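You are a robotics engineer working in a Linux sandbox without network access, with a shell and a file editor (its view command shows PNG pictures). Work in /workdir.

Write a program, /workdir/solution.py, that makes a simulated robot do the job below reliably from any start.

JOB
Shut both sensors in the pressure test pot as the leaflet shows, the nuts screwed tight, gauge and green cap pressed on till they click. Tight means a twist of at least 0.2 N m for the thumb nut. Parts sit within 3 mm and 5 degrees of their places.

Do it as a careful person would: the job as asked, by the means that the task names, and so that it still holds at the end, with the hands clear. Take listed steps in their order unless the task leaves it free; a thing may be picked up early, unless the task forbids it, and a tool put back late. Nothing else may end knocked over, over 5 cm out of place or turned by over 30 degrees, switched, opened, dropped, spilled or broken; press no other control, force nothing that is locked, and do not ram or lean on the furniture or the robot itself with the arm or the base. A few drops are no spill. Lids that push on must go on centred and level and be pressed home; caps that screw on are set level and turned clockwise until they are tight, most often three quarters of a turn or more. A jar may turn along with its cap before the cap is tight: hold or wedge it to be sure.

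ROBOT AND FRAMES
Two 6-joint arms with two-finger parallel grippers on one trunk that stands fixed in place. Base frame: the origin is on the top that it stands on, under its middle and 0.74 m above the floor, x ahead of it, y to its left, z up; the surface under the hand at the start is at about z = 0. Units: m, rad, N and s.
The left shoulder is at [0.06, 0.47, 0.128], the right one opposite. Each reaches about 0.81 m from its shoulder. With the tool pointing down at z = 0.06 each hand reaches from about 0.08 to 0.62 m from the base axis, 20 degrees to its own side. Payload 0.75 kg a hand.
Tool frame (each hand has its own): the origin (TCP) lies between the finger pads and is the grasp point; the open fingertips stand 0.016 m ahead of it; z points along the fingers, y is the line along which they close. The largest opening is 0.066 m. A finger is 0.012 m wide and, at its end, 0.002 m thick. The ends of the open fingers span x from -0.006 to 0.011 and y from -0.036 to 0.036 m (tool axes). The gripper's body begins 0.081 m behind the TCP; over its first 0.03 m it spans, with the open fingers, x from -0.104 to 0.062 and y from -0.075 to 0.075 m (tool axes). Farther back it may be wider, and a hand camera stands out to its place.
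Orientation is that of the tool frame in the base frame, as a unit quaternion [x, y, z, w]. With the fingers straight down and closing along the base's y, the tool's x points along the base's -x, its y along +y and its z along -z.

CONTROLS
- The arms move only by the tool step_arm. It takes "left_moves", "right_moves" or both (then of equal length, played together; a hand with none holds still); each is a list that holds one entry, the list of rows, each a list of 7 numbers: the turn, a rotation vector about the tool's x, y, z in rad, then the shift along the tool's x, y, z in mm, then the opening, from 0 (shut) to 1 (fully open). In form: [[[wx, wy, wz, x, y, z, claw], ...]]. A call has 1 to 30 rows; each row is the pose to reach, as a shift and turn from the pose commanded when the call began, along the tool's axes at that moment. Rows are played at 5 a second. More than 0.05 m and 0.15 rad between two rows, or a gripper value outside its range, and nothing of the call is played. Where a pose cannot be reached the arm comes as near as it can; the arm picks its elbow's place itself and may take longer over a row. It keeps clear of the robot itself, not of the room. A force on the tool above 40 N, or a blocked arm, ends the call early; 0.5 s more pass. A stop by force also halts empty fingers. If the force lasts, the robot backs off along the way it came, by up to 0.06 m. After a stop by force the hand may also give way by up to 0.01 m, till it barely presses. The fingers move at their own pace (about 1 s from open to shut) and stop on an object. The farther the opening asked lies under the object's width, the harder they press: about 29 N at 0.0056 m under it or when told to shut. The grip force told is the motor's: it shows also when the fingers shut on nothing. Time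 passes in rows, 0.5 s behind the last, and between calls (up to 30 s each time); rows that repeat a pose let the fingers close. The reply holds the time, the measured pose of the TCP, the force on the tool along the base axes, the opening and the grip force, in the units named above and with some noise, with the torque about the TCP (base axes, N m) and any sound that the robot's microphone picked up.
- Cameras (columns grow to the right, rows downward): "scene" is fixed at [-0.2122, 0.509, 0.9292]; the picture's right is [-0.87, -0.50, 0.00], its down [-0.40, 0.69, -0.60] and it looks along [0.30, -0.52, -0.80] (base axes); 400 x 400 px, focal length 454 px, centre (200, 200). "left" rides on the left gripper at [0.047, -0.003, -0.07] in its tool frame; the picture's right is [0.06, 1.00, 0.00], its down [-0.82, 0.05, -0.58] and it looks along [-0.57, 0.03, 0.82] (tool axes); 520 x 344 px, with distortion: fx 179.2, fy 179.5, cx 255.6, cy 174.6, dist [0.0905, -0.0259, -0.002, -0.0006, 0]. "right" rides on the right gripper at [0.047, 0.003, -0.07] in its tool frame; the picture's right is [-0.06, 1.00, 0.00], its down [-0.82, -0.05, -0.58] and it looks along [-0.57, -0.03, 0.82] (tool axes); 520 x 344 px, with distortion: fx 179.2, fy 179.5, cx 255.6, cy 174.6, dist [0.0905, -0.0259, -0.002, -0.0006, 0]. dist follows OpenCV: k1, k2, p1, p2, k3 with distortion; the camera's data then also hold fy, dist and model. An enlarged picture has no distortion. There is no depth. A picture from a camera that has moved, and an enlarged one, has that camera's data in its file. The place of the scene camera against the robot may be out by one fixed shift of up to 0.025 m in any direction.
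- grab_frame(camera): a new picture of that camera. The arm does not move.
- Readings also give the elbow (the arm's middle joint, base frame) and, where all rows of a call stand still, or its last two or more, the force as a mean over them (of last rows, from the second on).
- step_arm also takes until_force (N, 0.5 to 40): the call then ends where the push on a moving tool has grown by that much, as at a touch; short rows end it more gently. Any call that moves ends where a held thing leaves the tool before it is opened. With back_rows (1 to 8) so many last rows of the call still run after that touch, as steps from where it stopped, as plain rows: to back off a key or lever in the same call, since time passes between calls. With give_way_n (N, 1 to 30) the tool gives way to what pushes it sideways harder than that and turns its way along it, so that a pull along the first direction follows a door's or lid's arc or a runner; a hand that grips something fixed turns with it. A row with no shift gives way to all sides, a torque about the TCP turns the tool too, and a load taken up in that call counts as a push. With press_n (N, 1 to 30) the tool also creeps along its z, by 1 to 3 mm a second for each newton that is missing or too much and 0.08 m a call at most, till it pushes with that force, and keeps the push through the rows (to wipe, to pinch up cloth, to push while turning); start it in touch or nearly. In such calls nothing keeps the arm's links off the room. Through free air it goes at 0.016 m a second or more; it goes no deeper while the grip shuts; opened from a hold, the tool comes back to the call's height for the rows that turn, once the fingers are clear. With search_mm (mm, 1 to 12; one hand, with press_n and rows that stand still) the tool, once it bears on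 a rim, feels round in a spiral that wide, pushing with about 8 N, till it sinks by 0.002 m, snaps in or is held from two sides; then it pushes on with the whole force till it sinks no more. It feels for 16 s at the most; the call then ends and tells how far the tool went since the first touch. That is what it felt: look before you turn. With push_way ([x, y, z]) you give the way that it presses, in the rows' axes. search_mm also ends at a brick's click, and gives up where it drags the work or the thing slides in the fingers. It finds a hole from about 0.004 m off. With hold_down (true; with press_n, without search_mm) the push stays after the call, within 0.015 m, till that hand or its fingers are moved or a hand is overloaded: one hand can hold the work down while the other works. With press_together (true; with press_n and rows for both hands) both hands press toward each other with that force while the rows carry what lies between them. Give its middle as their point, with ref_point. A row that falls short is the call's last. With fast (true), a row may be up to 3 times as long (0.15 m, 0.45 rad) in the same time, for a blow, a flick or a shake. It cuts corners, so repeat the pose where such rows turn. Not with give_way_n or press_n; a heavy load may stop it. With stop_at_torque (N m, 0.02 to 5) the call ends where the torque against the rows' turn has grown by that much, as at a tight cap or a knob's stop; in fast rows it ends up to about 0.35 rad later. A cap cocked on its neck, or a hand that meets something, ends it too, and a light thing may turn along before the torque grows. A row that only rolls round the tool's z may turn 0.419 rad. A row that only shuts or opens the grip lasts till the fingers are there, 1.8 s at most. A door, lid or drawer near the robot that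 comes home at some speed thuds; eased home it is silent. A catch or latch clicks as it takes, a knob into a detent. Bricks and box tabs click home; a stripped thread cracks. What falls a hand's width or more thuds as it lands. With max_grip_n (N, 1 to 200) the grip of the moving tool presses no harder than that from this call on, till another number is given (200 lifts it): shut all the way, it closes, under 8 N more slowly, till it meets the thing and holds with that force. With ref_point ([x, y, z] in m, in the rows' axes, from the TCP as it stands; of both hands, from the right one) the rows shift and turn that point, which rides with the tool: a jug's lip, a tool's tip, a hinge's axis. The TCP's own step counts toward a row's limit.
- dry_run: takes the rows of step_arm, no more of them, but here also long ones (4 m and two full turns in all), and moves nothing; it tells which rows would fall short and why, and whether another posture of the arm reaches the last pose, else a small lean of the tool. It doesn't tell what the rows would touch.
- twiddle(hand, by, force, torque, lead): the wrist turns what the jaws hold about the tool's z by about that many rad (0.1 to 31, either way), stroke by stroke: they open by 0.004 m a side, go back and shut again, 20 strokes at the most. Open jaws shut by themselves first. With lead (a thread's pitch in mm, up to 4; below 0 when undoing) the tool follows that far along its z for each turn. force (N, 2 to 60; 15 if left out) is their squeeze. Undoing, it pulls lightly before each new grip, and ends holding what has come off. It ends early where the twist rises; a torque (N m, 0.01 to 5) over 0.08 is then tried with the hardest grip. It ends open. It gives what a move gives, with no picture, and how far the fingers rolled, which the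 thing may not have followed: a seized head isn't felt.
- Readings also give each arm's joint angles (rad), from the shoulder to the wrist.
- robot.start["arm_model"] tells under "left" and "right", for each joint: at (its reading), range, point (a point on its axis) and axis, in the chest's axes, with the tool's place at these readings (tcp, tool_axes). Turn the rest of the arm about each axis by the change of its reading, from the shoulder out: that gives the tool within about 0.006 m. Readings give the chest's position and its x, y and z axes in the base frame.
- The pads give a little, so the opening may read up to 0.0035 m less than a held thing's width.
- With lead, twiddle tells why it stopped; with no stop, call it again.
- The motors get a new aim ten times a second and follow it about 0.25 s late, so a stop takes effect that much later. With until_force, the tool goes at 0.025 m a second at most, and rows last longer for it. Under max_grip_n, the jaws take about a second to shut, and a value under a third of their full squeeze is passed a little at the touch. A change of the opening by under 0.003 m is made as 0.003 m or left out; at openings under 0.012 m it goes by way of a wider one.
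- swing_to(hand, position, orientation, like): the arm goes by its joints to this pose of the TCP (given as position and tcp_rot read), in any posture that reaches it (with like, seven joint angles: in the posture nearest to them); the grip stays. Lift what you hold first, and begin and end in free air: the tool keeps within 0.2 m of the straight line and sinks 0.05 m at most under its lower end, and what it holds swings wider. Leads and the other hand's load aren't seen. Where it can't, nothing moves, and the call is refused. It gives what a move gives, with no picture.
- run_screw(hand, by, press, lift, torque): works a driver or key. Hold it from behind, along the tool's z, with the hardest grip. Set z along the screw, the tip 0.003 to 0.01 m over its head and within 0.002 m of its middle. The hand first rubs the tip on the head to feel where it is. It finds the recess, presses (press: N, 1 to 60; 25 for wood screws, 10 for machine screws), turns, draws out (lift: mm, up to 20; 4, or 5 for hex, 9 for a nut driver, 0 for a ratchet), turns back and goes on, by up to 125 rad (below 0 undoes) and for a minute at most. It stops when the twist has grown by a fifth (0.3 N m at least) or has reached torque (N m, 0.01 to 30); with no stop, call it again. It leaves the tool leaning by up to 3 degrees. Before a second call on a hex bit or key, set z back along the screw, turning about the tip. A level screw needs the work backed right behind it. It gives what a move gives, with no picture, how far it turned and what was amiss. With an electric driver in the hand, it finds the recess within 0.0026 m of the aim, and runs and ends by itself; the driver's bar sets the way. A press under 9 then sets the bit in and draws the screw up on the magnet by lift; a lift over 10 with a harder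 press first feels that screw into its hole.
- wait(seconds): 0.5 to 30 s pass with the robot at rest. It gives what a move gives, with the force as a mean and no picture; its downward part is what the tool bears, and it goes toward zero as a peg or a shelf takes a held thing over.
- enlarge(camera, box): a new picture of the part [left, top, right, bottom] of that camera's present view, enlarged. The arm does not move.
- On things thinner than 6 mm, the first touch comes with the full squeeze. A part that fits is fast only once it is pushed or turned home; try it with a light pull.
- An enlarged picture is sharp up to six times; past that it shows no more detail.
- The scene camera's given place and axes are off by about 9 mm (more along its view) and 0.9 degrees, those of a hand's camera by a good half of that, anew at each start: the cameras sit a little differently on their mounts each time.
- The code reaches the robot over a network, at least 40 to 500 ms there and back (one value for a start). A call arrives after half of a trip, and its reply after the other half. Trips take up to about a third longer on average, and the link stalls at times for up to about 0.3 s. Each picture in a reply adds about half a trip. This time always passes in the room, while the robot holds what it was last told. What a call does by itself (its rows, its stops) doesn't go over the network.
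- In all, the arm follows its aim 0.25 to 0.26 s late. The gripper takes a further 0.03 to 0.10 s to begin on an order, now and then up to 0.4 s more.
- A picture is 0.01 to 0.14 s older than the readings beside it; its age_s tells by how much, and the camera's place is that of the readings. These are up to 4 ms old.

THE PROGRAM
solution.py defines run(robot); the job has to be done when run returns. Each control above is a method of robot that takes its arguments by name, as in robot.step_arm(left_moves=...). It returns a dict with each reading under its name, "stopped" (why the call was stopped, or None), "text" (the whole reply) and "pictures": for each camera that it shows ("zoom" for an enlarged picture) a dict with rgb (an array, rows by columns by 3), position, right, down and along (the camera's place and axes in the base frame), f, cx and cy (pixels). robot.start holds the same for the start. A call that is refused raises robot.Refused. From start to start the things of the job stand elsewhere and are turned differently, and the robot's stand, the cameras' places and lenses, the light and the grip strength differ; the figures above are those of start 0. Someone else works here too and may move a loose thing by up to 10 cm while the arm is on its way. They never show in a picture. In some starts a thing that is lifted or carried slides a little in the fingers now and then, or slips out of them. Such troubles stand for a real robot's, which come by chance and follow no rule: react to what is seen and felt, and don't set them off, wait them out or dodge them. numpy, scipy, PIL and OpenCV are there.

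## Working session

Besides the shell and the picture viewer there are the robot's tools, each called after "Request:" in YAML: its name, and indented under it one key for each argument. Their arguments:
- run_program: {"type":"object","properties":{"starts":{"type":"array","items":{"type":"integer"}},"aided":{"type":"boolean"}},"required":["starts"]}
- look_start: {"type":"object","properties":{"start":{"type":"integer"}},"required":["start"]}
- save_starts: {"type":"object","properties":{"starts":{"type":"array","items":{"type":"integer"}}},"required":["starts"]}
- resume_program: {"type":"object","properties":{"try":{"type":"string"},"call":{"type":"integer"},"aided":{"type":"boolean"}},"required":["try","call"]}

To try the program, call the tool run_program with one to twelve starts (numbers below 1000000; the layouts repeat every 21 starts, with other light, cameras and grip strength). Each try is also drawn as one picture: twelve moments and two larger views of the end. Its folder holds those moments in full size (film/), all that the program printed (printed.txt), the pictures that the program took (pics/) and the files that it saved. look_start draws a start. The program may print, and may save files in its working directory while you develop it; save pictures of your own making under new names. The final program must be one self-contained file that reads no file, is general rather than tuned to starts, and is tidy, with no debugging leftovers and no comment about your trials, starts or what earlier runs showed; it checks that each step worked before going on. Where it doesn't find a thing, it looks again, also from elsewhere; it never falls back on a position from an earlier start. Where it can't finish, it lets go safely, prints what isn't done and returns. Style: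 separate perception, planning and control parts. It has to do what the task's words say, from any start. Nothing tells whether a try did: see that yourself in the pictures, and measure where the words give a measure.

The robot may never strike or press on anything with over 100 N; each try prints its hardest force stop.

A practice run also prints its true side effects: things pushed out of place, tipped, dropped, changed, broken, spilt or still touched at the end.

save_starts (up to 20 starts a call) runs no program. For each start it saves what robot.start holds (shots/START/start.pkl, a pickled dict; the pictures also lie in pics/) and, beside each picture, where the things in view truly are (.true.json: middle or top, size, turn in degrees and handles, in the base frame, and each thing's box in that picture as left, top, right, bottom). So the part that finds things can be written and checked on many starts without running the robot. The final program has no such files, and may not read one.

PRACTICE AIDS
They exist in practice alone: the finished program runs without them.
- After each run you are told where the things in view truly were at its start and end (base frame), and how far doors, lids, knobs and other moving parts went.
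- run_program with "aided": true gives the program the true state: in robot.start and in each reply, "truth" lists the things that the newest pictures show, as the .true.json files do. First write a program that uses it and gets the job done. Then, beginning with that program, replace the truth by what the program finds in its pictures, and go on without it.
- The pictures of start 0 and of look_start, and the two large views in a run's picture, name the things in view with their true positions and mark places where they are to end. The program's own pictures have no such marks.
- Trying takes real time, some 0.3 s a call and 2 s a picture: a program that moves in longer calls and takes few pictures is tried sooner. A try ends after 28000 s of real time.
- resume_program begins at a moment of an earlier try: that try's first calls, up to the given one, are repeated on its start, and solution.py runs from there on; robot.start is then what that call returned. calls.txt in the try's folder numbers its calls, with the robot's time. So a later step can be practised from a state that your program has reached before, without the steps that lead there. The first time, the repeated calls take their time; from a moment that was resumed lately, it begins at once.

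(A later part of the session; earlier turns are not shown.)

```bash
cd /workdir && ls && wc -l src/*.py dev_head.py dev_tail.py && cat mk.sh && cat src/a_geometry.py src/b_parts.py
```

```text
dev.py
dev_head.py
dev_tail.py
e10.py
e11.py
e6.py
e7.py
e8.py
e9.py
kin_005_start0.pkl
kin_005_start1.pkl
lab.py
m.sh
mk.sh
mont.py
old
pics
runs
shots
sim.py
solution.py
src
start0
t1.py
t10.py
t11.py
t12.py
t13.py
t14.py
t15.py
t16.py
t17.py
t18.py
t19.py
t2.py
t20.py
t3.py
t4.py
t5.py
t6.py
t7.py
t8.py
t9.py
v
x.py
xlib.py
  292 src/a_geometry.py
   92 src/b_parts.py
  479 src/c_perception.py
  205 src/d_finder.py
  200 src/e_planning.py
  178 src/f_control.py
  177 src/g_job.py
   31 dev_head.py
   88 dev_tail.py
 1742 total
#!/bin/bash
# mk.sh experiment.py : builds solution.py = src + dev harness + experiment
cd /workdir; cat src/*.py dev_head.py dev_tail.py $1 > solution.py; python3 -c "import solution"
import functools
import itertools

import cv2
import numpy as np
from scipy.spatial.transform import Rotation

# ======================================================================
# Geometry. Lengths are in mm, poses are 4 x 4 matrices.
# ======================================================================

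DEG = np.pi / 180
UP = np.array([0.0, 0.0, 1.0])


def pose(position=(0, 0, 0), rotation=None):
    T = np.eye(4)
    T[:3, 3] = position
    if rotation is not None:
        T[:3, :3] = rotation
    return T


def shift(x=0.0, y=0.0, z=0.0):
    return pose((x, y, z))


def turn(x=0.0, y=0.0, z=0.0):
    """The pose that only turns, by this rotation vector."""
    return pose(rotation=cv2.Rodrigues(np.array([x, y, z], float))[0])


def inverse(T):
    return pose(-T[:3, :3].T @ T[:3, 3], T[:3, :3].T)


def apply(T, points):
    return np.asarray(points, float) @ T[:3, :3].T + T[:3, 3]


def step_pose(step):
    """The pose for a step [rotation vector, shift]."""
    return shift(*step[3:]) @ turn(*step[:3])


def step_of(T):
    return np.r_[Rotation.from_matrix(T[:3, :3]).as_rotvec(), T[:3, 3]]


def adjoint(T):
    """Carries a small step from the frame T to the frame that T is given in."""
    R, p = T[:3, :3], T[:3, 3]
    return np.block([[R, np.zeros((3, 3))], [np.cross(p, R.T).T, R]])


def unit(v):
    v = np.asarray(v, float)
    return v / np.maximum(np.linalg.norm(v, axis=-1, keepdims=True), 1e-12)


def length(v):
    return float(np.linalg.norm(v))


def wrap(angle, period=2 * np.pi):
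    return (angle + period / 2) % period - period / 2


def bearing(v):
    return float(np.arctan2(v[1], v[0]))


def compass(angle):
    return np.array([np.cos(angle), np.sin(angle), 0.0])


def tilt_of(T):
    return float(np.arccos(np.clip(T[2, 2], -1, 1)))


class Round:
    """An upright cylinder, cone or tube. `skin` and `top` name how its faces look."""

    def __init__(self, skin, radius, z0, z1, at=(0, 0), top_radius=None, bore=0.0, top=None):
        self.skin, self.top = skin, top or skin
        self.r0, self.r1 = radius, radius if top_radius is None else top_radius
        self.z0, self.z1, self.bore = z0, z1, bore
        self.at = np.array([at[0], at[1], 0.0])
        self.slope = (self.r1 - self.r0) / (z1 - z0)
        self.aside = bool(self.at.any())

    def hit(self, eye, rays):
        """How far along each ray the solid is met, and whether on its top."""
        o = eye - self.at
        dx, dy, dz = rays.T
        cap_z, cap_r = (self.z1, self.r1) if o[2] > self.z1 else (self.z0, self.r0)
        t = (cap_z - o[2]) / dz
        rho = np.hypot(o[0] + t * dx, o[1] + t * dy)
        cap = np.where((t > 0) & (rho <= cap_r) & (rho >= self.bore), t, np.inf)
        best = cap
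        walls = [(self.r0 + self.slope * (o[2] - self.z0), self.slope, -1)]
        if self.bore:
            walls.append((self.bore, 0.0, 1))
        for r, k, side in walls:
            a = dx * dx + dy * dy - (k * dz) ** 2
            b = o[0] * dx + o[1] * dy - k * r * dz
            disc = b * b - a * (o[0] ** 2 + o[1] ** 2 - r * r)
            t = (-b + side * np.sqrt(np.maximum(disc, 0))) / a
            z = o[2] + t * dz
            met = (disc > 0) & (t > 0) & (z >= self.z0) & (z <= self.z1)
            best = np.minimum(best, np.where(met, t, np.inf))
        return best, (best == cap) & (o[2] > self.z1)

    def edges(self, eye, spacing):
        """Points and tangents on the rims and on the outline seen from `eye`."""
        points, tangents = [], []
        rims = [(self.r0, self.z0), (self.r1, self.z1)] if self.z1 - self.z0 > 0.1 else [(self.r1, self.z1)]
        if self.bore:
            rims += [(self.bore, z) for _, z in rims]
        for r, z in rims:
            a = np.linspace(0, 2 * np.pi, max(10, int(2 * np.pi * r / spacing)), endpoint=False)
            points.append(np.c_[r * np.cos(a), r * np.sin(a), np.full(len(a), z)])
            tangents.append(np.c_[-np.sin(a), np.cos(a), np.zeros(len(a))])
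        o = eye - self.at
        cosine = (self.r0 + self.slope * (o[2] - self.z0)) / max(np.hypot(o[0], o[1]), 1e-9)
        count = int(round((self.z1 - self.z0) / spacing))
        if abs(cosine) < 1 and count:
            s = (np.arange(count)[:, None] + 0.5) / count
            for side in (-1, 1):
                out = compass(bearing(o) + side * np.arccos(cosine))
                foot, head = out * self.r0 + UP * self.z0, out * self.r1 + UP * self.z1
                points.append(foot + s * (head - foot))
                tangents.append(np.tile(unit(head - foot), (count, 1)))
        return np.vstack(points) + self.at, np.vstack(tangents)

    def distance(self, points):
        """How far the points are from the solid, about; below zero inside."""
        p = points - self.at
        rho = np.hypot(p[..., 0], p[..., 1])
        radial = rho - max(self.r0, self.r1)
        if self.bore:
            radial = np.maximum(radial, self.bore - rho)
        axial = np.maximum(self.z0 - p[..., 2], p[..., 2] - self.z1)
        return np.hypot(np.maximum(radial, 0), np.maximum(axial, 0)) + np.minimum(np.maximum(radial, axial), 0)


class Prism:
    """The convex solid between two flat faces, whose corners are given in the same order."""

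    aside = True

    def __init__(self, skin, first, second, top=None):
        self.skin, self.top = skin, top or skin
        self.corners = np.array([first, second], float)
        low, high = self.corners
        ends = [np.cross(face[1] - face[0], face[2] - face[1]) for face in (low, high)]
        normals = unit(np.vstack([np.cross(np.roll(low, -1, axis=0) - low, high - low), *ends]))
        anchors = np.vstack([low, low[0], high[0]])
        self.normals = normals * np.sign(((anchors - self.corners.mean(axis=(0, 1))) * normals).sum(axis=1))[:, None]
        self.offsets = (self.normals * anchors).sum(axis=1)

    def hit(self, eye, rays):
        along = rays @ self.normals.T
        t = (self.offsets - self.normals @ eye) / along
        entries = np.where(along < 0, t, -np.inf)
        near, far = entries.max(axis=1), np.where(along < 0, np.inf, t).min(axis=1)
        return np.where((near < far) & (near > 0), near, np.inf), near == entries[:, -1]

    def edges(self, eye, spacing):
        low, high = self.corners
        starts = np.vstack([low, high, low])
        spans = np.vstack([np.roll(low, -1, axis=0), np.roll(high, -1, axis=0), high]) - starts
        counts = np.round(np.linalg.norm(spans, axis=1) / spacing).astype(int)
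        which = np.repeat(np.arange(len(starts)), counts)
        share = np.concatenate([(np.arange(n) + 0.5) / max(n, 1) for n in counts])
        return starts[which] + share[:, None] * spans[which], unit(spans)[which]

    def distance(self, points):
        beyond = points @ self.normals.T - self.offsets
        if len(self.normals) > 6:
            return beyond.max(axis=-1)
        return np.linalg.norm(np.maximum(beyond, 0), axis=-1) + np.minimum(beyond.max(axis=-1), 0)


def block(skin, x, y, z, top=None, top_x=None, top_y=None):
    """A box along the axes, which may taper to `top_x` and `top_y`."""
    faces = [[(xs[i], ys[j], height) for i, j in ((0, 0), (1, 0), (1, 1), (0, 1))]
             for xs, ys, height in ((x, y, z[0]), (top_x or x, top_y or y, z[1]))]
    return Prism(skin, *faces, top)


def slab(skin, width, thickness, height, rounding, inset=0.0):
    """An upright plate with rounded corners."""
    radius = rounding - inset
    profile = [(np.sign(np.cos(corner)) * (width / 2 - rounding) + radius * np.cos(corner + more),
                np.sign(np.sin(corner)) * (height / 2 - rounding) + radius * np.sin(corner + more) + height / 2)
               for corner in np.radians([45, 135, 225, 315]) for more in np.radians([-45, -22.5, 0, 22.5, 45])]
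    return Prism(skin, *[[(x, y, z) for x, z in profile] for y in (-thickness / 2, thickness / 2)])


class Shape:
    """A rigid body made of solids."""

    def __init__(self, *solids):
        self.solids = solids
        self.points = np.vstack([solid.edges(np.array([1e4, 0, 0]), 8.0)[0] for solid in solids])
        self.low, self.high = self.points.min(axis=0), self.points.max(axis=0)
        self.middle = (self.low + self.high) / 2
        self.radius = np.linalg.norm(self.points - self.middle, axis=1).max() + 1

    def distance(self, points):
        return np.min([solid.distance(points) for solid in self.solids], axis=0)


@functools.lru_cache(None)
def bar(radius, span):
    return Shape(Round('robot', radius, 0, span))


def link(start, end, radius):
    """Pose and shape of a round bar between two points."""
    span = np.subtract(end, start)
    side = unit(np.cross(span, (0.36, 0.48, 0.8)))
    return pose(start, np.c_[side, np.cross(unit(span), side), unit(span)]), bar(radius, round(length(span)))


class Chain:
    """The kinematics of one arm."""

    JOINTS = [0, 1, 3, 4, 5, 6]

    def __init__(self, model, chest):
        self.home = np.array(model['at'])[self.JOINTS]
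        self.limits = np.array(model['range'])[self.JOINTS]
        self.pivots = apply(chest, np.array(model['point'])[self.JOINTS] * 1000)
        self.axes = unit(np.array(model['axis'])[self.JOINTS]) @ chest[:3, :3].T
        axes = Rotation.from_matrix(np.array(model['tool_axes']).T).as_matrix()
        self.tool = chest @ pose(np.array(model['tcp']) * 1000, axes)
        self.shoulder, self.elbow, self.wrist = self.pivots[[1, 2, 4]]

    def forward(self, q):
        """The tool's pose, its Jacobian in the tool's frame, and the joints' places."""
        R, p = np.eye(3), np.zeros(3)
        axes, pivots = np.zeros((6, 3)), np.zeros((6, 3))
        for i in range(6):
            axes[i], pivots[i] = R @ self.axes[i], R @ self.pivots[i] + p
            R = R @ cv2.Rodrigues(self.axes[i] * (q[i] - self.home[i]))[0]
            p = pivots[i] - R @ self.pivots[i]
        T = pose(p, R) @ self.tool
        R = T[:3, :3]
        return T, np.vstack([(axes @ R).T, (np.cross(axes, T[:3, 3] - pivots) @ R).T]), pivots

    def refine(self, T, q):
        """The joint angles near q that put the tool at T, or None."""
        q = np.array(q, float)
        for _ in range(12):
            reached, J, _ = self.forward(q)
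            miss = step_of(inverse(reached) @ T)
            if length(miss[:3]) < 1e-5 and length(miss[3:]) < 3e-3:
                return q
            change = np.linalg.lstsq(J, miss, rcond=None)[0]
            q += change * min(1.0, 0.6 / np.abs(change).max())
        return None

    def solve(self, T):
        """The joint angles, elbow up, that put the tool at T, or None."""
        upper, fore = length(self.elbow - self.shoulder), length(self.wrist - self.elbow)

        def posture(wrist):
            out = wrist - self.shoulder
            span = length(out)
            lift = np.arccos(np.clip((upper ** 2 + span ** 2 - fore ** 2) / (2 * upper * span), -1, 1))
            bend = np.arccos(np.clip((upper ** 2 + fore ** 2 - span ** 2) / (2 * upper * fore), -1, 1))
            return np.array([bearing(out), -np.arcsin(out[2] / span) - lift, -bend])

        wrist = apply(T @ inverse(self.tool), self.wrist)
        if length(wrist - self.shoulder) > upper + fore - 2:
            return None
        change = posture(wrist) - posture(self.wrist)
        q = self.home.copy()
        q[:3] += wrap(change[0]) * np.sign(self.axes[0, 2]), change[1], change[2]
        for joint in (4, 5):
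            reached, J, _ = self.forward(q)
            axis, which = reached[:3, :3] @ J[:3, joint], 2 if joint == 4 else 0
            now, wanted = (v - axis * (v @ axis) for v in (reached[:3, which], T[:3, which]))
            q[joint] += np.arctan2(np.cross(now, wanted) @ axis, now @ wanted)
        q = self.refine(T, q)
        return None if q is None else wrap(q)

    def margin(self, q):
        """How far the nearest joint is from its limit."""
        return float(np.minimum(q - self.limits[:, 0], self.limits[:, 1] - q).min())


# ======================================================================
# The parts and the robot: their sizes and looks.
# ======================================================================

HANDS = ('left', 'right')
OPEN = 66.0
FINGERTIP = np.array([3.5, 0.0, 14.56])

# How a face stands out: by its lightness, its red against green and its blue against green (all as
# logarithms), and how much a step in lightness of either sign counts as well.
SKINS = {
    'ground': (0, 0, 0, 0), 'robot': (-1, 0, 0, 0), 'black': (-1, 0, 0, 0), 'hole': (-1, 0, 0, 0),
    'white': (1, 0, 0, 0), 'red': (0, 1, 0, 0), 'green': (0, -1, -0.5, 0), 'blue': (0, -0.7, 0.7, 0),
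    'yellow': (0, 0, -1, 0), 'yellow top': (1, 0, -1, 0), 'brass': (0, 0.3, -1, 0), 'wood': (0, 1, -0.5, 0),
    'steel': (0, 0, 1.5, 0.6), 'steel top': (0, 0, 1.5, 0.6), 'glass': (0, -3, 1, 0.2),
}
SKIN_NUMBER = {skin: number for number, skin in enumerate(SKINS)}
SKIN_WEIGHTS = np.array(list(SKINS.values()), float)

RODS = [62 * compass(angle * DEG) for angle in (90, 210, 330)]
ROD_TOP = 130.0
INLET = np.array([0.0, -91.1, 0.0])
INLET_TOP = 35.2
SLOT = 10.05

SHAPES = {
    'base': Shape(
        Round('steel', 74, 1, 13.3), Round('steel', 74, 13.3, 14, top_radius=73.3, top='steel top'),
        Round('steel', 44.5, 14, 24), Round('steel', 44.5, 24, 26, top_radius=42.5, top='steel top'),
        block('steel', (-13.5, 13.5), (-103.7, -70), (0, 14.1), top='steel top'),
        Round('brass', 6.5, 14.1, 24.1, INLET), Round('brass', 3.7, 24.1, INLET_TOP - 0.7, INLET),
        Round('brass', 3.7, INLET_TOP - 0.7, INLET_TOP, INLET, top_radius=3),
        *[Round('steel', 3, 14, ROD_TOP - 3, rod) for rod in RODS],
        *[Round('steel', 2.5, ROD_TOP - 3, ROD_TOP, rod, top_radius=2) for rod in RODS]),
    'lower seal': Shape(Round('black', 52.5, 0, 6, bore=45.5)),
    'upper seal': Shape(Round('red', 54, 5.7, 8, bore=45.4), Round('red', 54, 0, 5.7, bore=50.5)),
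    'cradle': Shape(
        block('yellow', (-37, 37), (-21, 21), (0, 5)),
        *[block('yellow', (-37, 37), y, (5, 20), top='yellow top') for y in ((-21, -16.5), (-3.6, 3.6), (16.5, 21))],
        *[block('yellow', x, (-21, 21), (5, 20), top='yellow top') for x in ((-37, -34.6), (34.6, 37))]),
    'sensor': Shape(slab('black', 68, 9.9, 30.5, 9), slab('black', 68, 11.7, 30.5, 9, 0.9),
                    Round('steel', 5.5, 30.5, 34.5), Round('steel', 4.35, 34.5, 55.5), Round('steel', 3.6, 55.5, 68)),
    'barrel': Shape(Round('glass', 50, 0, 90, bore=45.3)),
    'lid': Shape(
        Round('blue', 44.5, 0, 6), Round('blue', 72, 6, 12.2), Round('blue', 72, 12.2, 13.2, top_radius=71),
        Round('brass', 10.9, 13.2, 34.7), Round('brass', 10.9, 34.7, 35, top_radius=10.6),
        Round('hole', 4.3, 35, 35.02), *[Round('hole', 3.55, 13.2, 13.22, rod) for rod in RODS]),
    'nut': Shape(Round('brass', 7.5, 0, 5), Round('brass', 12.37, 5, 14), Round('brass', 12.37, 14, 15, top_radius=11.3)),
    'gauge': Shape(Round('brass', 4, 0, 12), Round('brass', 7.6, 12, 20),
                   Round('black', 24.9, 20.5, 42.3), Round('black', 24.9, 42.3, 43, top_radius=24.2),
                   Round('white', 22.85, 43, 43.02)),
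    'cap': Shape(Round('green', 6.7, 0, 13), Round('green', 6.7, 13, 14, top_radius=5.9)),
    'holder': Shape(block('wood', (-75, 75), (-34, 34), (0, 16))),
    'leaflet': Shape(block('white', (-210, 210), (-97, 97), (0, 265), top_y=(34, 42))),
}

MAST = [(np.eye(4), Shape(Round('robot', 52, 0, 62), Round('robot', 35, 62, 106))),
        link((-3, 0, 100), (-195, 0, 710), 23)]
ARM_FOOT = Shape(Round('robot', 113, 0, 91))


def across(side, opening, inner, outer):
    return tuple(sorted((side * (opening / 2 + inner), side * (opening / 2 + outer))))


def finger(side, opening, spare=0.0):
    """One finger in the tool's frame; `spare` makes it that much stouter."""
    return block('robot', (-23.3 - spare, 20 + spare), across(side, opening, 6 - spare, 28.8 + spare),
                 (-45, 14.56 + spare), top_x=(-1.46 - spare, 8.54 + spare),
                 top_y=across(side, opening, -0.1 - spare, 1.56 + spare))


@functools.lru_cache(None)
def gripper(opening):
    """The fingers, and the rest of the hand with its cameras, for an opening in whole mm."""
    return Shape(finger(1, opening, 0.4), finger(-1, opening, 0.4)), Shape(
        *[block('robot', (-25, 27), across(side, opening, 4, 30), (-73, -40)) for side in (1, -1)],
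        block('robot', (-19, 19), (-75, 75), (-102, -72)),
        block('robot', (-43, -19), (-13, 13), (-135, -85)),
        block('robot', (-110, -58), (-26, 26), (-145, -88)),
        block('robot', (19, 63), (-12, 12), (-97, -76)),
        Round('robot', 42, -225, -102))


def kind_of(name):
    return name.rstrip(' 123')


def other_than(hand):
    return HANDS[1 - HANDS.index(hand)]
```

```bash
cd /workdir && cat src/c_perception.py
```

```text
# ======================================================================
# Perception: one joint estimate of the parts' poses and of the arms' and
# cameras' own errors, corrected by fitting outlines to pictures.
# ======================================================================

def spread(rotation, position):
    """Six standard deviations from degrees and mm, each given as one number or three."""
    return np.r_[np.ones(3) * rotation * DEG, np.ones(3) * position]


def read_pose(reading, hand):
    return pose(np.array(reading[hand + '_position']) * 1000,
                Rotation.from_quat(reading[hand + '_tcp_rot']).as_matrix())


def picture_pose(picture):
    axes = np.c_[picture['right'], picture['down'], picture['along']]
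    return pose(np.array(picture['position']) * 1000, Rotation.from_matrix(axes).as_matrix())


class Belief:
    """A Kalman filter over a tree of frames: hands, cameras and parts."""

    JOINT_DOUBT = np.r_[np.full(6, 2.5 * DEG), np.array([0.0, 0.5, 0.5, 0.3, 0.5, 0.0]) * DEG + 1e-6]
    SLACK = spread(0.1, 0.4)
    MOUNT_DOUBT = {'scene': spread(1.0, 15), 'left': spread(0.7, 6), 'right': spread(0.7, 6)}

    def __init__(self, start):
        self.mean, self.slots, self.parents, self.cov = {}, {}, {}, np.zeros((0, 0))
        self.chains, self.joints, self.mounts, self.openings = {}, {}, {}, {}
        self.parts, self.cache = {}, {}
        chest = pose(np.array(start['chest position']) * 1000,
                     Rotation.from_matrix(np.array(start['chest axes']).T).as_matrix())
        for hand in HANDS:
            self.chains[hand] = Chain(start['arm_model'][hand], chest)
            self.enter(hand + ' joints', np.zeros(12), self.JOINT_DOUBT)
            self.enter(hand, np.eye(4), self.SLACK)
            self.joints[hand] = self.chains[hand].home
        self.sense(start)
        for camera, doubt in self.MOUNT_DOUBT.items():
            mount = picture_pose(start['pictures'][camera])
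            if camera in HANDS:
                mount = inverse(self.chains[camera].forward(self.joints[camera])[0]) @ mount
            self.mounts[camera] = mount
            self.enter(camera + ' camera', mount, doubt, camera if camera in HANDS else None)

    def enter(self, name, mean, doubt, parent=None):
        """Sets a frame anew, independent of all else."""
        if name not in self.slots:
            self.slots[name] = slice(len(self.cov), len(self.cov) + len(doubt))
            self.cov = np.pad(self.cov, (0, len(doubt)))
        slot = self.slots[name]
        self.cov[slot, :] = self.cov[:, slot] = 0
        self.cov[slot, slot] = np.diag(doubt ** 2)
        self.mean[name], self.parents[name] = mean, parent

    def put(self, name, T, doubt, parent=None):
        self.enter(name, T, doubt, parent)
        self.parts[name] = SHAPES[kind_of(name)]

    def loosen(self, name, doubt):
        slot = self.slots[name]
        self.cov[slot, slot] += np.diag(doubt ** 2)

    def attach(self, name, parent):
        """From now on the part moves with another frame; it stays where it is."""
        self.mean[name], rows = self.relative(parent, name)
        self.parents[name] = parent
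        slot = self.slots[name]
        self.cov[slot, :] = rows @ self.cov
        self.cov[:, slot] = self.cov @ rows.T

    def sense(self, reading):
        """Takes in the arms' readings."""
        for hand in HANDS:
            q = np.array(reading[hand + '_joint angles'])[Chain.JOINTS]
            T, J, _ = self.chains[hand].forward(q)
            weights = np.r_[np.full(3, 1 / 6e-4), np.full(3, 1 / 0.04)]
            miss = step_of(inverse(T) @ read_pose(reading, hand))
            rows = np.vstack([J * weights[:, None], np.eye(6) / 4e-4])
            self.move_joints(hand, q + np.linalg.lstsq(rows, np.r_[miss * weights, np.zeros(6)], rcond=None)[0])
            self.openings[hand] = reading[hand + '_gripper_width'] * 1000

    def move_joints(self, hand, q):
        """What the arm's error had beyond its model fades as the arm moves on."""
        kept = np.exp(-length(q - self.joints[hand]) / 0.5)
        slot = self.slots[hand]
        self.joints[hand] = q
        self.mean[hand] = step_pose(kept * step_of(self.mean[hand]))
        self.cov[slot, :] *= kept
        self.cov[:, slot] *= kept
        self.cov[slot, slot] += np.diag((1 - kept ** 2) * self.SLACK ** 2)

    def arm(self, hand, q):
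        """The tool's true pose at the readings q, its Jacobian by the arm's errors, and the joints' places."""
        errors = self.mean[hand + ' joints']
        key = q.tobytes() + errors.tobytes()
        if self.cache.get(hand, (None,))[0] != key:
            T, J, _ = self.chains[hand].forward(q)
            levers = -T[2, :3] @ J[3:] / 400
            T, J, pivots = self.chains[hand].forward(q + errors[:6] + errors[6:] * levers)
            self.cache[hand] = key, (T, np.c_[J, J * levers], pivots)
        return self.cache[hand][1]

    def joints_for(self, hand, T, near=None):
        """The readings at which the tool is truly at T, or None."""
        chain = self.chains[hand]
        q = chain.solve(T) if near is None else near
        for _ in range(3):
            if q is not None:
                q = chain.refine(chain.forward(q)[0] @ inverse(self.tool_at(hand, q)) @ T, q)
        return q

    def tool_at(self, hand, q):
        return self.arm(hand, q)[0] @ self.mean[hand]

    def where(self, name):
        if name in HANDS:
            return self.tool_at(name, self.joints[name])
        return np.eye(4) if name is None else self.where(self.parents[name]) @ self.mean[name]

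    def jacobian(self, name):
        """How the frame steps, in its own axes, with each entry of the state."""
        J = np.zeros((6, len(self.cov)))
        if name is not None:
            if name in HANDS:
                J[:, self.slots[name + ' joints']] = self.arm(name, self.joints[name])[1]
            else:
                J = self.jacobian(self.parents[name])
            J = adjoint(inverse(self.mean[name])) @ J
            J[:, self.slots[name]] += np.eye(6)
        return J

    def between(self, base, name):
        return inverse(self.where(base)) @ self.where(name)

    def relative(self, base, name):
        T = self.between(base, name)
        return T, self.jacobian(name) - adjoint(inverse(T)) @ self.jacobian(base)

    def doubt(self, base, name):
        """The standard deviations of one frame against another."""
        J = self.relative(base, name)[1]
        return np.sqrt(np.diag(J @ self.cov @ J.T))

    def corrected(self, mean, change):
        self.mean = {name: value + change[self.slots[name]] if value.ndim == 1
                     else value @ step_pose(change[self.slots[name]]) for name, value in mean.items()}

    def learn(self, J, miss, doubt):
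        """Takes in that J times the state's error is `miss`, give or take `doubt`."""
        gain = self.cov @ J.T @ np.linalg.inv(J @ self.cov @ J.T + np.diag(doubt ** 2))
        self.corrected(self.mean, gain @ miss)
        self.cov -= gain @ J @ self.cov
        self.cov = (self.cov + self.cov.T) / 2

    def tie(self, camera, name, doubt):
        """Takes in that the part is within `doubt` of the line of sight on which it is believed to be."""
        T, J = self.relative(camera, name)
        across = np.linalg.svd((T[:3, :3].T @ T[:3, 3])[None])[2][1:]
        self.learn(across @ J[3:], np.zeros(2), np.full(2, doubt))

    def limbs(self, hand, q):
        """Poses and shapes of an arm, without its gripper."""
        pivots = self.arm(hand, q)[2]
        shoulder, elbow, wrist = pivots[[1, 2, 4]]
        return [link(shoulder * (1, 1, 0), shoulder + 35 * UP, 62), link(shoulder, elbow, 48), link(elbow, wrist, 36)]

    def arm_bodies(self, hand, q=None):
        q = self.joints[hand] if q is None else q
        return [(self.tool_at(hand, q), shape) for shape in gripper(round(self.openings[hand]))] + self.limbs(hand, q)

    def carried_by(self, frame):
        return [name for name in self.parts if self.parents[name] == frame]

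    def blockers(self):
        """Poses and shapes of all that may hide a part from a camera."""
        bodies = [(self.where(name), shape) for name, shape in self.parts.items()] + MAST
        return bodies + [body for hand in HANDS for body in self.arm_bodies(hand)]


class View:
    """An undistorted picture, made ready for finding edges."""

    def __init__(self, belief, camera, picture):
        self.camera, self.frame = camera, camera + ' camera'
        self.f, self.centre = picture['f'], np.array([picture['cx'], picture['cy']]) - 0.5
        self.size = np.array(picture['rgb'].shape[1::-1])
        self.colour = cv2.GaussianBlur(picture['rgb'].astype(np.float32), (0, 0), 0.7)
        logs = np.log(self.colour + 12)
        self.tone = np.dstack([logs.mean(axis=2), logs[..., 0] - logs[..., 1], logs[..., 2] - logs[..., 1]])
        if camera in HANDS:
            tool = picture_pose(picture) @ inverse(belief.mounts[camera])
            q = belief.chains[camera].refine(tool, belief.joints[camera])
            belief.move_joints(camera, belief.joints[camera] if q is None else q)
        self.joints, self.openings = dict(belief.joints), dict(belief.openings)

    def pixels(self, points):
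        return points[..., :2] / np.maximum(points[..., 2:], 1e-3) * self.f + self.centre

    def rays(self, pixels):
        return np.c_[(pixels - self.centre) / self.f, np.ones(len(pixels))]

    def holds(self, pixels, border=3):
        return np.all((pixels > border) & (pixels < self.size - 1 - border), axis=-1)


def sample(image, pixels):
    pixels = pixels.astype(np.float32)
    return cv2.remap(image, pixels[..., 0], pixels[..., 1], cv2.INTER_LINEAR, borderMode=cv2.BORDER_REPLICATE)


def cast(bodies, camera, rays):
    """For each ray of the camera: the depth, the skin and the solid that it meets first."""
    depth, skin, met = np.full(len(rays), np.inf), np.zeros(len(rays), int), np.zeros(len(rays), np.int64)
    directions = unit(rays)
    for T, shape in bodies:
        A = inverse(T) @ camera
        eye, middle = A[:3, 3], A[:3, :3].T @ (shape.middle - A[:3, 3])
        ahead = np.maximum(directions @ middle, 0)
        near = np.nonzero(middle @ middle - ahead ** 2 < shape.radius ** 2)[0]
        if not len(near):
            continue
        local = rays[near] @ A[:3, :3].T
        for solid in shape.solids:
            with np.errstate(divide='ignore', invalid='ignore'):
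                t, on_top = solid.hit(eye, local)
            first = t < depth[near]
            which = near[first]
            depth[which], met[which] = t[first], id(solid)
            skin[which] = np.where(on_top[first], SKIN_NUMBER[solid.top], SKIN_NUMBER[solid.skin])
    return depth, skin, met


class Outline:
    """The points of a shape at which the view should show an edge, and the contrast due there."""

    SPACING = 6.0

    def __init__(self, view, camera, T, shape, bodies):
        self.view = view
        A = inverse(camera) @ T
        eye = inverse(A)[:3, 3]
        spacing = self.SPACING * max(length(eye - shape.middle), 60) / view.f
        edges = [solid.edges(eye, min(spacing, shape.radius / 4)) for solid in shape.solids]
        owners = np.concatenate([np.full(len(e[0]), id(solid), np.int64) for e, solid in zip(edges, shape.solids)])
        self.points, self.tangents = (np.vstack(column) for column in zip(*edges))
        self.marks = np.concatenate([np.full(len(e[0]), solid.aside) for e, solid in zip(edges, shape.solids)])
        self.weights = np.zeros((len(self.points), 4))
        self.project(A)
        owners = owners[self.keep((self.local[:, 2] > 15) & view.holds(self.pixels))]
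        count = len(owners)
        sides = np.vstack([self.pixels - 0.25 * self.normals, self.pixels + 0.25 * self.normals])
        depth, skin, met = (column.reshape(2, count) for column in cast(bodies, camera, view.rays(sides)))
        before, after = SKIN_WEIGHTS[skin]
        self.weights = np.c_[after[:, :3] - before[:, :3], np.maximum(before[:, 3], after[:, 3])]
        own = met == owners
        self.outward = own[0] * 1.0 - own[1]
        stepped = (skin[0] != skin[1]) | ((np.minimum(depth, 1e6).max(axis=0) > self.local[:, 2] + 8)
                                          & (self.weights[:, 3] > 0.5))
        kept = own.any(axis=0) & stepped & (depth.min(axis=0) > self.local[:, 2] - 3.2) & self.weights.any(axis=1)
        self.outward = self.outward[self.keep(kept)]

    def __len__(self):
        return len(self.points)

    def keep(self, which):
        for name in ('points', 'tangents', 'marks', 'weights', 'local', 'pixels', 'normals'):
            setattr(self, name, getattr(self, name)[which])
        return which

    def project(self, A):
        """Sees the points with the shape at A in the camera's frame."""
        self.A, self.local = A, apply(A, self.points)
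        self.pixels = self.view.pixels(self.local)
        along = unit(self.view.pixels(apply(A, self.points + 0.01 * self.tangents)) - self.pixels)
        self.normals = np.c_[-along[:, 1], along[:, 0]]

    def slopes(self, directions):
        """How far the pixels move along these directions with a step of the shape."""
        z = self.local[:, 2:]
        g = np.c_[directions, -(directions * self.local[:, :2]).sum(axis=1, keepdims=True) / z] * self.view.f / z
        g = g @ self.A[:3, :3]
        return np.c_[np.cross(self.points, g), g]

    def contrast(self, steps):
        return np.einsum('ntc,nc->nt', steps, self.weights[:, :3]) + np.abs(steps[..., 0]) * self.weights[:, 3:]

    def best_shift(self, cov):
        """The likeliest shift in the picture, of those that the covariance allows."""
        reach = 3.5 * np.sqrt(np.diag(cov)) + 1
        pitch = max(1.0, reach.max() / 20)
        shifts = np.stack(np.meshgrid(*[np.arange(-r, r + pitch, pitch) for r in reach]), axis=-1).reshape(-1, 2)
        tone = cv2.GaussianBlur(self.view.tone, (0, 0), 0.7 * pitch)
        pixels, across = self.pixels[:, None] + shifts, 1.2 * pitch * self.normals[:, None]
        votes = np.clip(self.contrast(sample(tone, pixels + across) - sample(tone, pixels - across)), -0.1, 0.3)
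        unlikely = np.einsum('ni,ij,nj->n', shifts, np.linalg.inv(cov + np.eye(2)), shifts)
        return shifts[np.argmax(votes.mean(axis=0) - 0.002 * unlikely)]

    def offsets(self, reach):
        """How far along its normal each point has its edge, and whether it has one."""
        t = np.arange(-np.ceil(reach) - 1.5, np.ceil(reach) + 1.6, 0.5)
        line = self.pixels[:, None] + t[:, None] * self.normals[:, None]
        along = (self.normals[:, ::-1] * (1, -1))[:, None]
        tone, colour = (sum(sample(image, line + k * along) for k in (-1, 0, 1)) / 3
                        for image in (self.view.tone, self.view.colour))
        t, rows = t[2:-2], np.arange(len(self))
        contrast = self.contrast(tone[:, 4:] - tone[:, :-4])
        slope = np.linalg.norm(colour[:, 3:-1] - colour[:, 1:-3], axis=2)
        rough = np.argmax(contrast * np.exp(-0.5 * (t / reach) ** 2), axis=1)
        peak = np.clip(np.argmax(slope * (np.abs(np.arange(len(t)) - rough[:, None]) <= 2), axis=1), 1, len(t) - 2)
        a, b, c = (slope[rows, peak + k] for k in (-1, 0, 1))
        offsets = t[peak] + 0.25 * np.clip((a - c) / np.minimum(a - 2 * b + c, -1e-6), -2, 2)
        return offsets, (contrast[rows, rough] > 0.06) & (b > 1.5) & (b >= a) & (b >= c)


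class Fit:
    """Fits a shape to a view. The belief changes only with accept()."""

    FLOOR = np.diag(spread(0.08, 0.08) ** 2)

    def __init__(self, belief, view, name, shape=None):
        self.belief, self.view, self.name = belief, view, name
        self.shape = shape or belief.parts[name]
        self.share, self.marked, self.count, self.surprise = 0.0, 0.0, 0, 0.0
        self.mean = belief.mean
        J = belief.relative(view.frame, name)[1]
        self.prior = J @ belief.cov @ J.T + np.diag(spread(1e-3, 1e-3) ** 2)
        self.gain = belief.cov @ J.T @ np.linalg.inv(self.prior)
        self.step = np.zeros(6)
        self.run()
        belief.mean = self.mean

    def trace(self):
        belief = self.belief
        T = belief.where(self.name)
        bodies = belief.blockers() if self.name in belief.parts else [(T, self.shape)]
        return Outline(self.view, belief.where(self.view.frame), T, self.shape, bodies)

    def take(self, step):
        self.step = step
        self.belief.corrected(self.mean, self.gain @ step)
        return self.belief.between(self.view.frame, self.name)

    def run(self):
        outline = self.trace()
        if len(outline) < 8:
            return
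        flow = np.array([outline.slopes(np.tile(axis, (len(outline), 1))).mean(axis=0) for axis in np.eye(2)])
        cov, rest = flow @ self.prior @ flow.T, self.prior
        if np.trace(cov) > 1.5:
            gain = self.prior @ flow.T @ np.linalg.inv(cov + np.eye(2) * max(0.5, np.trace(cov) / 400))
            self.take(gain @ outline.best_shift(cov))
            rest = self.prior - gain @ flow @ self.prior
            outline = self.trace()
        if len(outline) < 8:
            return
        G = outline.slopes(outline.normals)
        reach = np.clip(2.5 * np.sqrt(np.einsum('ni,ij,nj->n', G, rest, G).mean()), 3, 16)
        while reach > 2:
            outline.project(self.take(self.improve(outline, reach)))
            reach *= 0.65
        outline = self.trace()
        self.count = len(outline)
        if self.count < 8:
            return
        for _ in range(2):
            outline.project(self.take(self.improve(outline, 2.0)))
        self.outline = outline
        self.share = float(np.mean(self.agreeing))
        self.marked = (self.agreeing & outline.marks).sum() / max(outline.marks.sum(), 12)
        self.surprise = float(self.softened()[0] @ np.linalg.solve(self.prior, self.softened()[0]))

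    def improve(self, outline, reach):
        """One robust least-squares step. The seventh unknown is how much larger than life edges look."""
        offsets, found = outline.offsets(reach)
        G = np.c_[outline.slopes(outline.normals), outline.outward]
        target = offsets + G[:, :6] @ self.step
        swell = np.hypot(0.15, 0.08 * self.view.f / outline.local[:, 2].mean())
        prior = np.pad(np.linalg.inv(self.prior), (0, 1))
        x, scale = np.r_[self.step, 0.0], reach / 2.5
        for _ in range(6):
            weights = found / (1 + ((target - G @ x) / scale) ** 2) ** 2 / (0.75 * scale) ** 2
            H, b = G.T @ (G * weights[:, None]), G.T @ (weights * target)
            H[6, 6] += 1 / swell ** 2
            x = np.linalg.solve(H + prior, b)
        self.information = H[:6, :6] - np.outer(H[:6, 6], H[6, :6]) / H[6, 6]
        self.pull = b[:6] - H[:6, 6] * b[6] / H[6, 6]
        self.agreeing = found & (np.abs(target - G @ x) < max(0.8, 3 * swell))
        return x[:6]

    def softened(self):
        """The step and its covariance, allowing for a model that is not quite exact."""
        soften = np.linalg.inv(np.eye(6) + self.information @ self.FLOOR)
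        cov = np.linalg.inv(np.linalg.inv(self.prior) + soften @ self.information)
        return cov @ soften @ self.pull, cov

    def accept(self):
        step, cov = self.softened()
        self.take(step)
        belief = self.belief
        belief.cov -= self.gain @ (self.prior - cov) @ self.gain.T
        belief.cov = (belief.cov + belief.cov.T) / 2


class Eyes:
    """Takes pictures and keeps the belief true to them."""

    SHARES = {'base': 0.4, 'gauge': 0.35, 'holder': 0.4, 'sensor': 0.4, 'leaflet': 0.4, 'nut': 0.45, 'cap': 0.45}

    def __init__(self, robot, belief):
        self.robot, self.belief = robot, belief
        self.lenses = robot.start['pictures']

    def box(self, camera, points):
        """The part of the camera's picture that shows these points."""
        lens = self.lenses[camera]
        size = np.array(lens['rgb'].shape[1::-1], float)
        local = apply(inverse(self.belief.where(camera + ' camera')), points)
        xy = local[:, :2] / np.maximum(local[:, 2:], 10)
        k1, k2 = lens.get('dist', (0, 0))[:2]
        r2 = np.minimum((xy ** 2).sum(axis=1, keepdims=True), 2.0)
        pixels = np.clip(xy * (1 + k1 * r2 + k2 * r2 ** 2) * lens['f'] + (lens['cx'], lens['cy']), 0, size)
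        low, high = pixels.min(axis=0), pixels.max(axis=0)
        half = size / 2 * np.clip(((high - low + 16) / size).max(), 1 / 5, 1)
        middle = np.clip((low + high) / 2, half, size - half)
        return np.round(np.r_[middle - half, middle + half]).astype(int).tolist()

    def view(self, camera, points=None):
        """A picture of these points, or of all that the camera sees."""
        box = [0, 0, *self.lenses[camera]['rgb'].shape[1::-1]] if points is None else self.box(camera, points)
        return View(self.belief, camera, self.robot.enlarge(camera=camera, box=box)['pictures']['zoom'])

    def good(self, fit):
        return fit.count >= 12 and fit.share >= self.SHARES.get(kind_of(fit.name), 0.55) and fit.surprise < 30

    def confirm(self, view, name):
        """Whether the view shows the part where it is believed to be; if so, that is learnt from."""
        fit = Fit(self.belief, view, name)
        if self.good(fit):
            fit.accept()
        return self.good(fit)

    def follow(self, view, name, doubt):
        """As confirm, but the part may have moved by `doubt`."""
        if self.confirm(view, name):
            return True
        cov = self.belief.cov.copy()
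        self.belief.loosen(name, doubt)
        if self.confirm(view, name):
            return True
        self.belief.cov = cov
        return False

    def look(self, camera, *names):
        """Takes a picture of these parts and tells which parts it shows."""
        belief = self.belief
        view = self.view(camera, np.vstack([apply(belief.where(name), belief.parts[name].points) for name in names]))
        seen = set()
        for name in sorted(belief.parts, key=lambda name: name not in names):
            if name not in names:
                found = name != 'leaflet' and self.confirm(view, name)
            else:
                found = self.follow(view, name, spread(5, 4) if belief.parents[name] else spread((0, 0, 6), (6, 6, 0)))
            if found:
                seen.add(name)
        return seen

    def measure_fingers(self, hand):
        """Learns how the camera sits on the hand from where it sees the fingers."""
        opening = self.belief.openings[hand]
        shape = Shape(finger(1, opening), finger(-1, opening))
        view = self.view(hand, apply(self.belief.where(hand), shape.points[shape.points[:, 2] > -20]))
        for _ in range(2):
            fit = Fit(self.belief, view, hand, shape)
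            if fit.share > 0.35:
                fit.accept()
```

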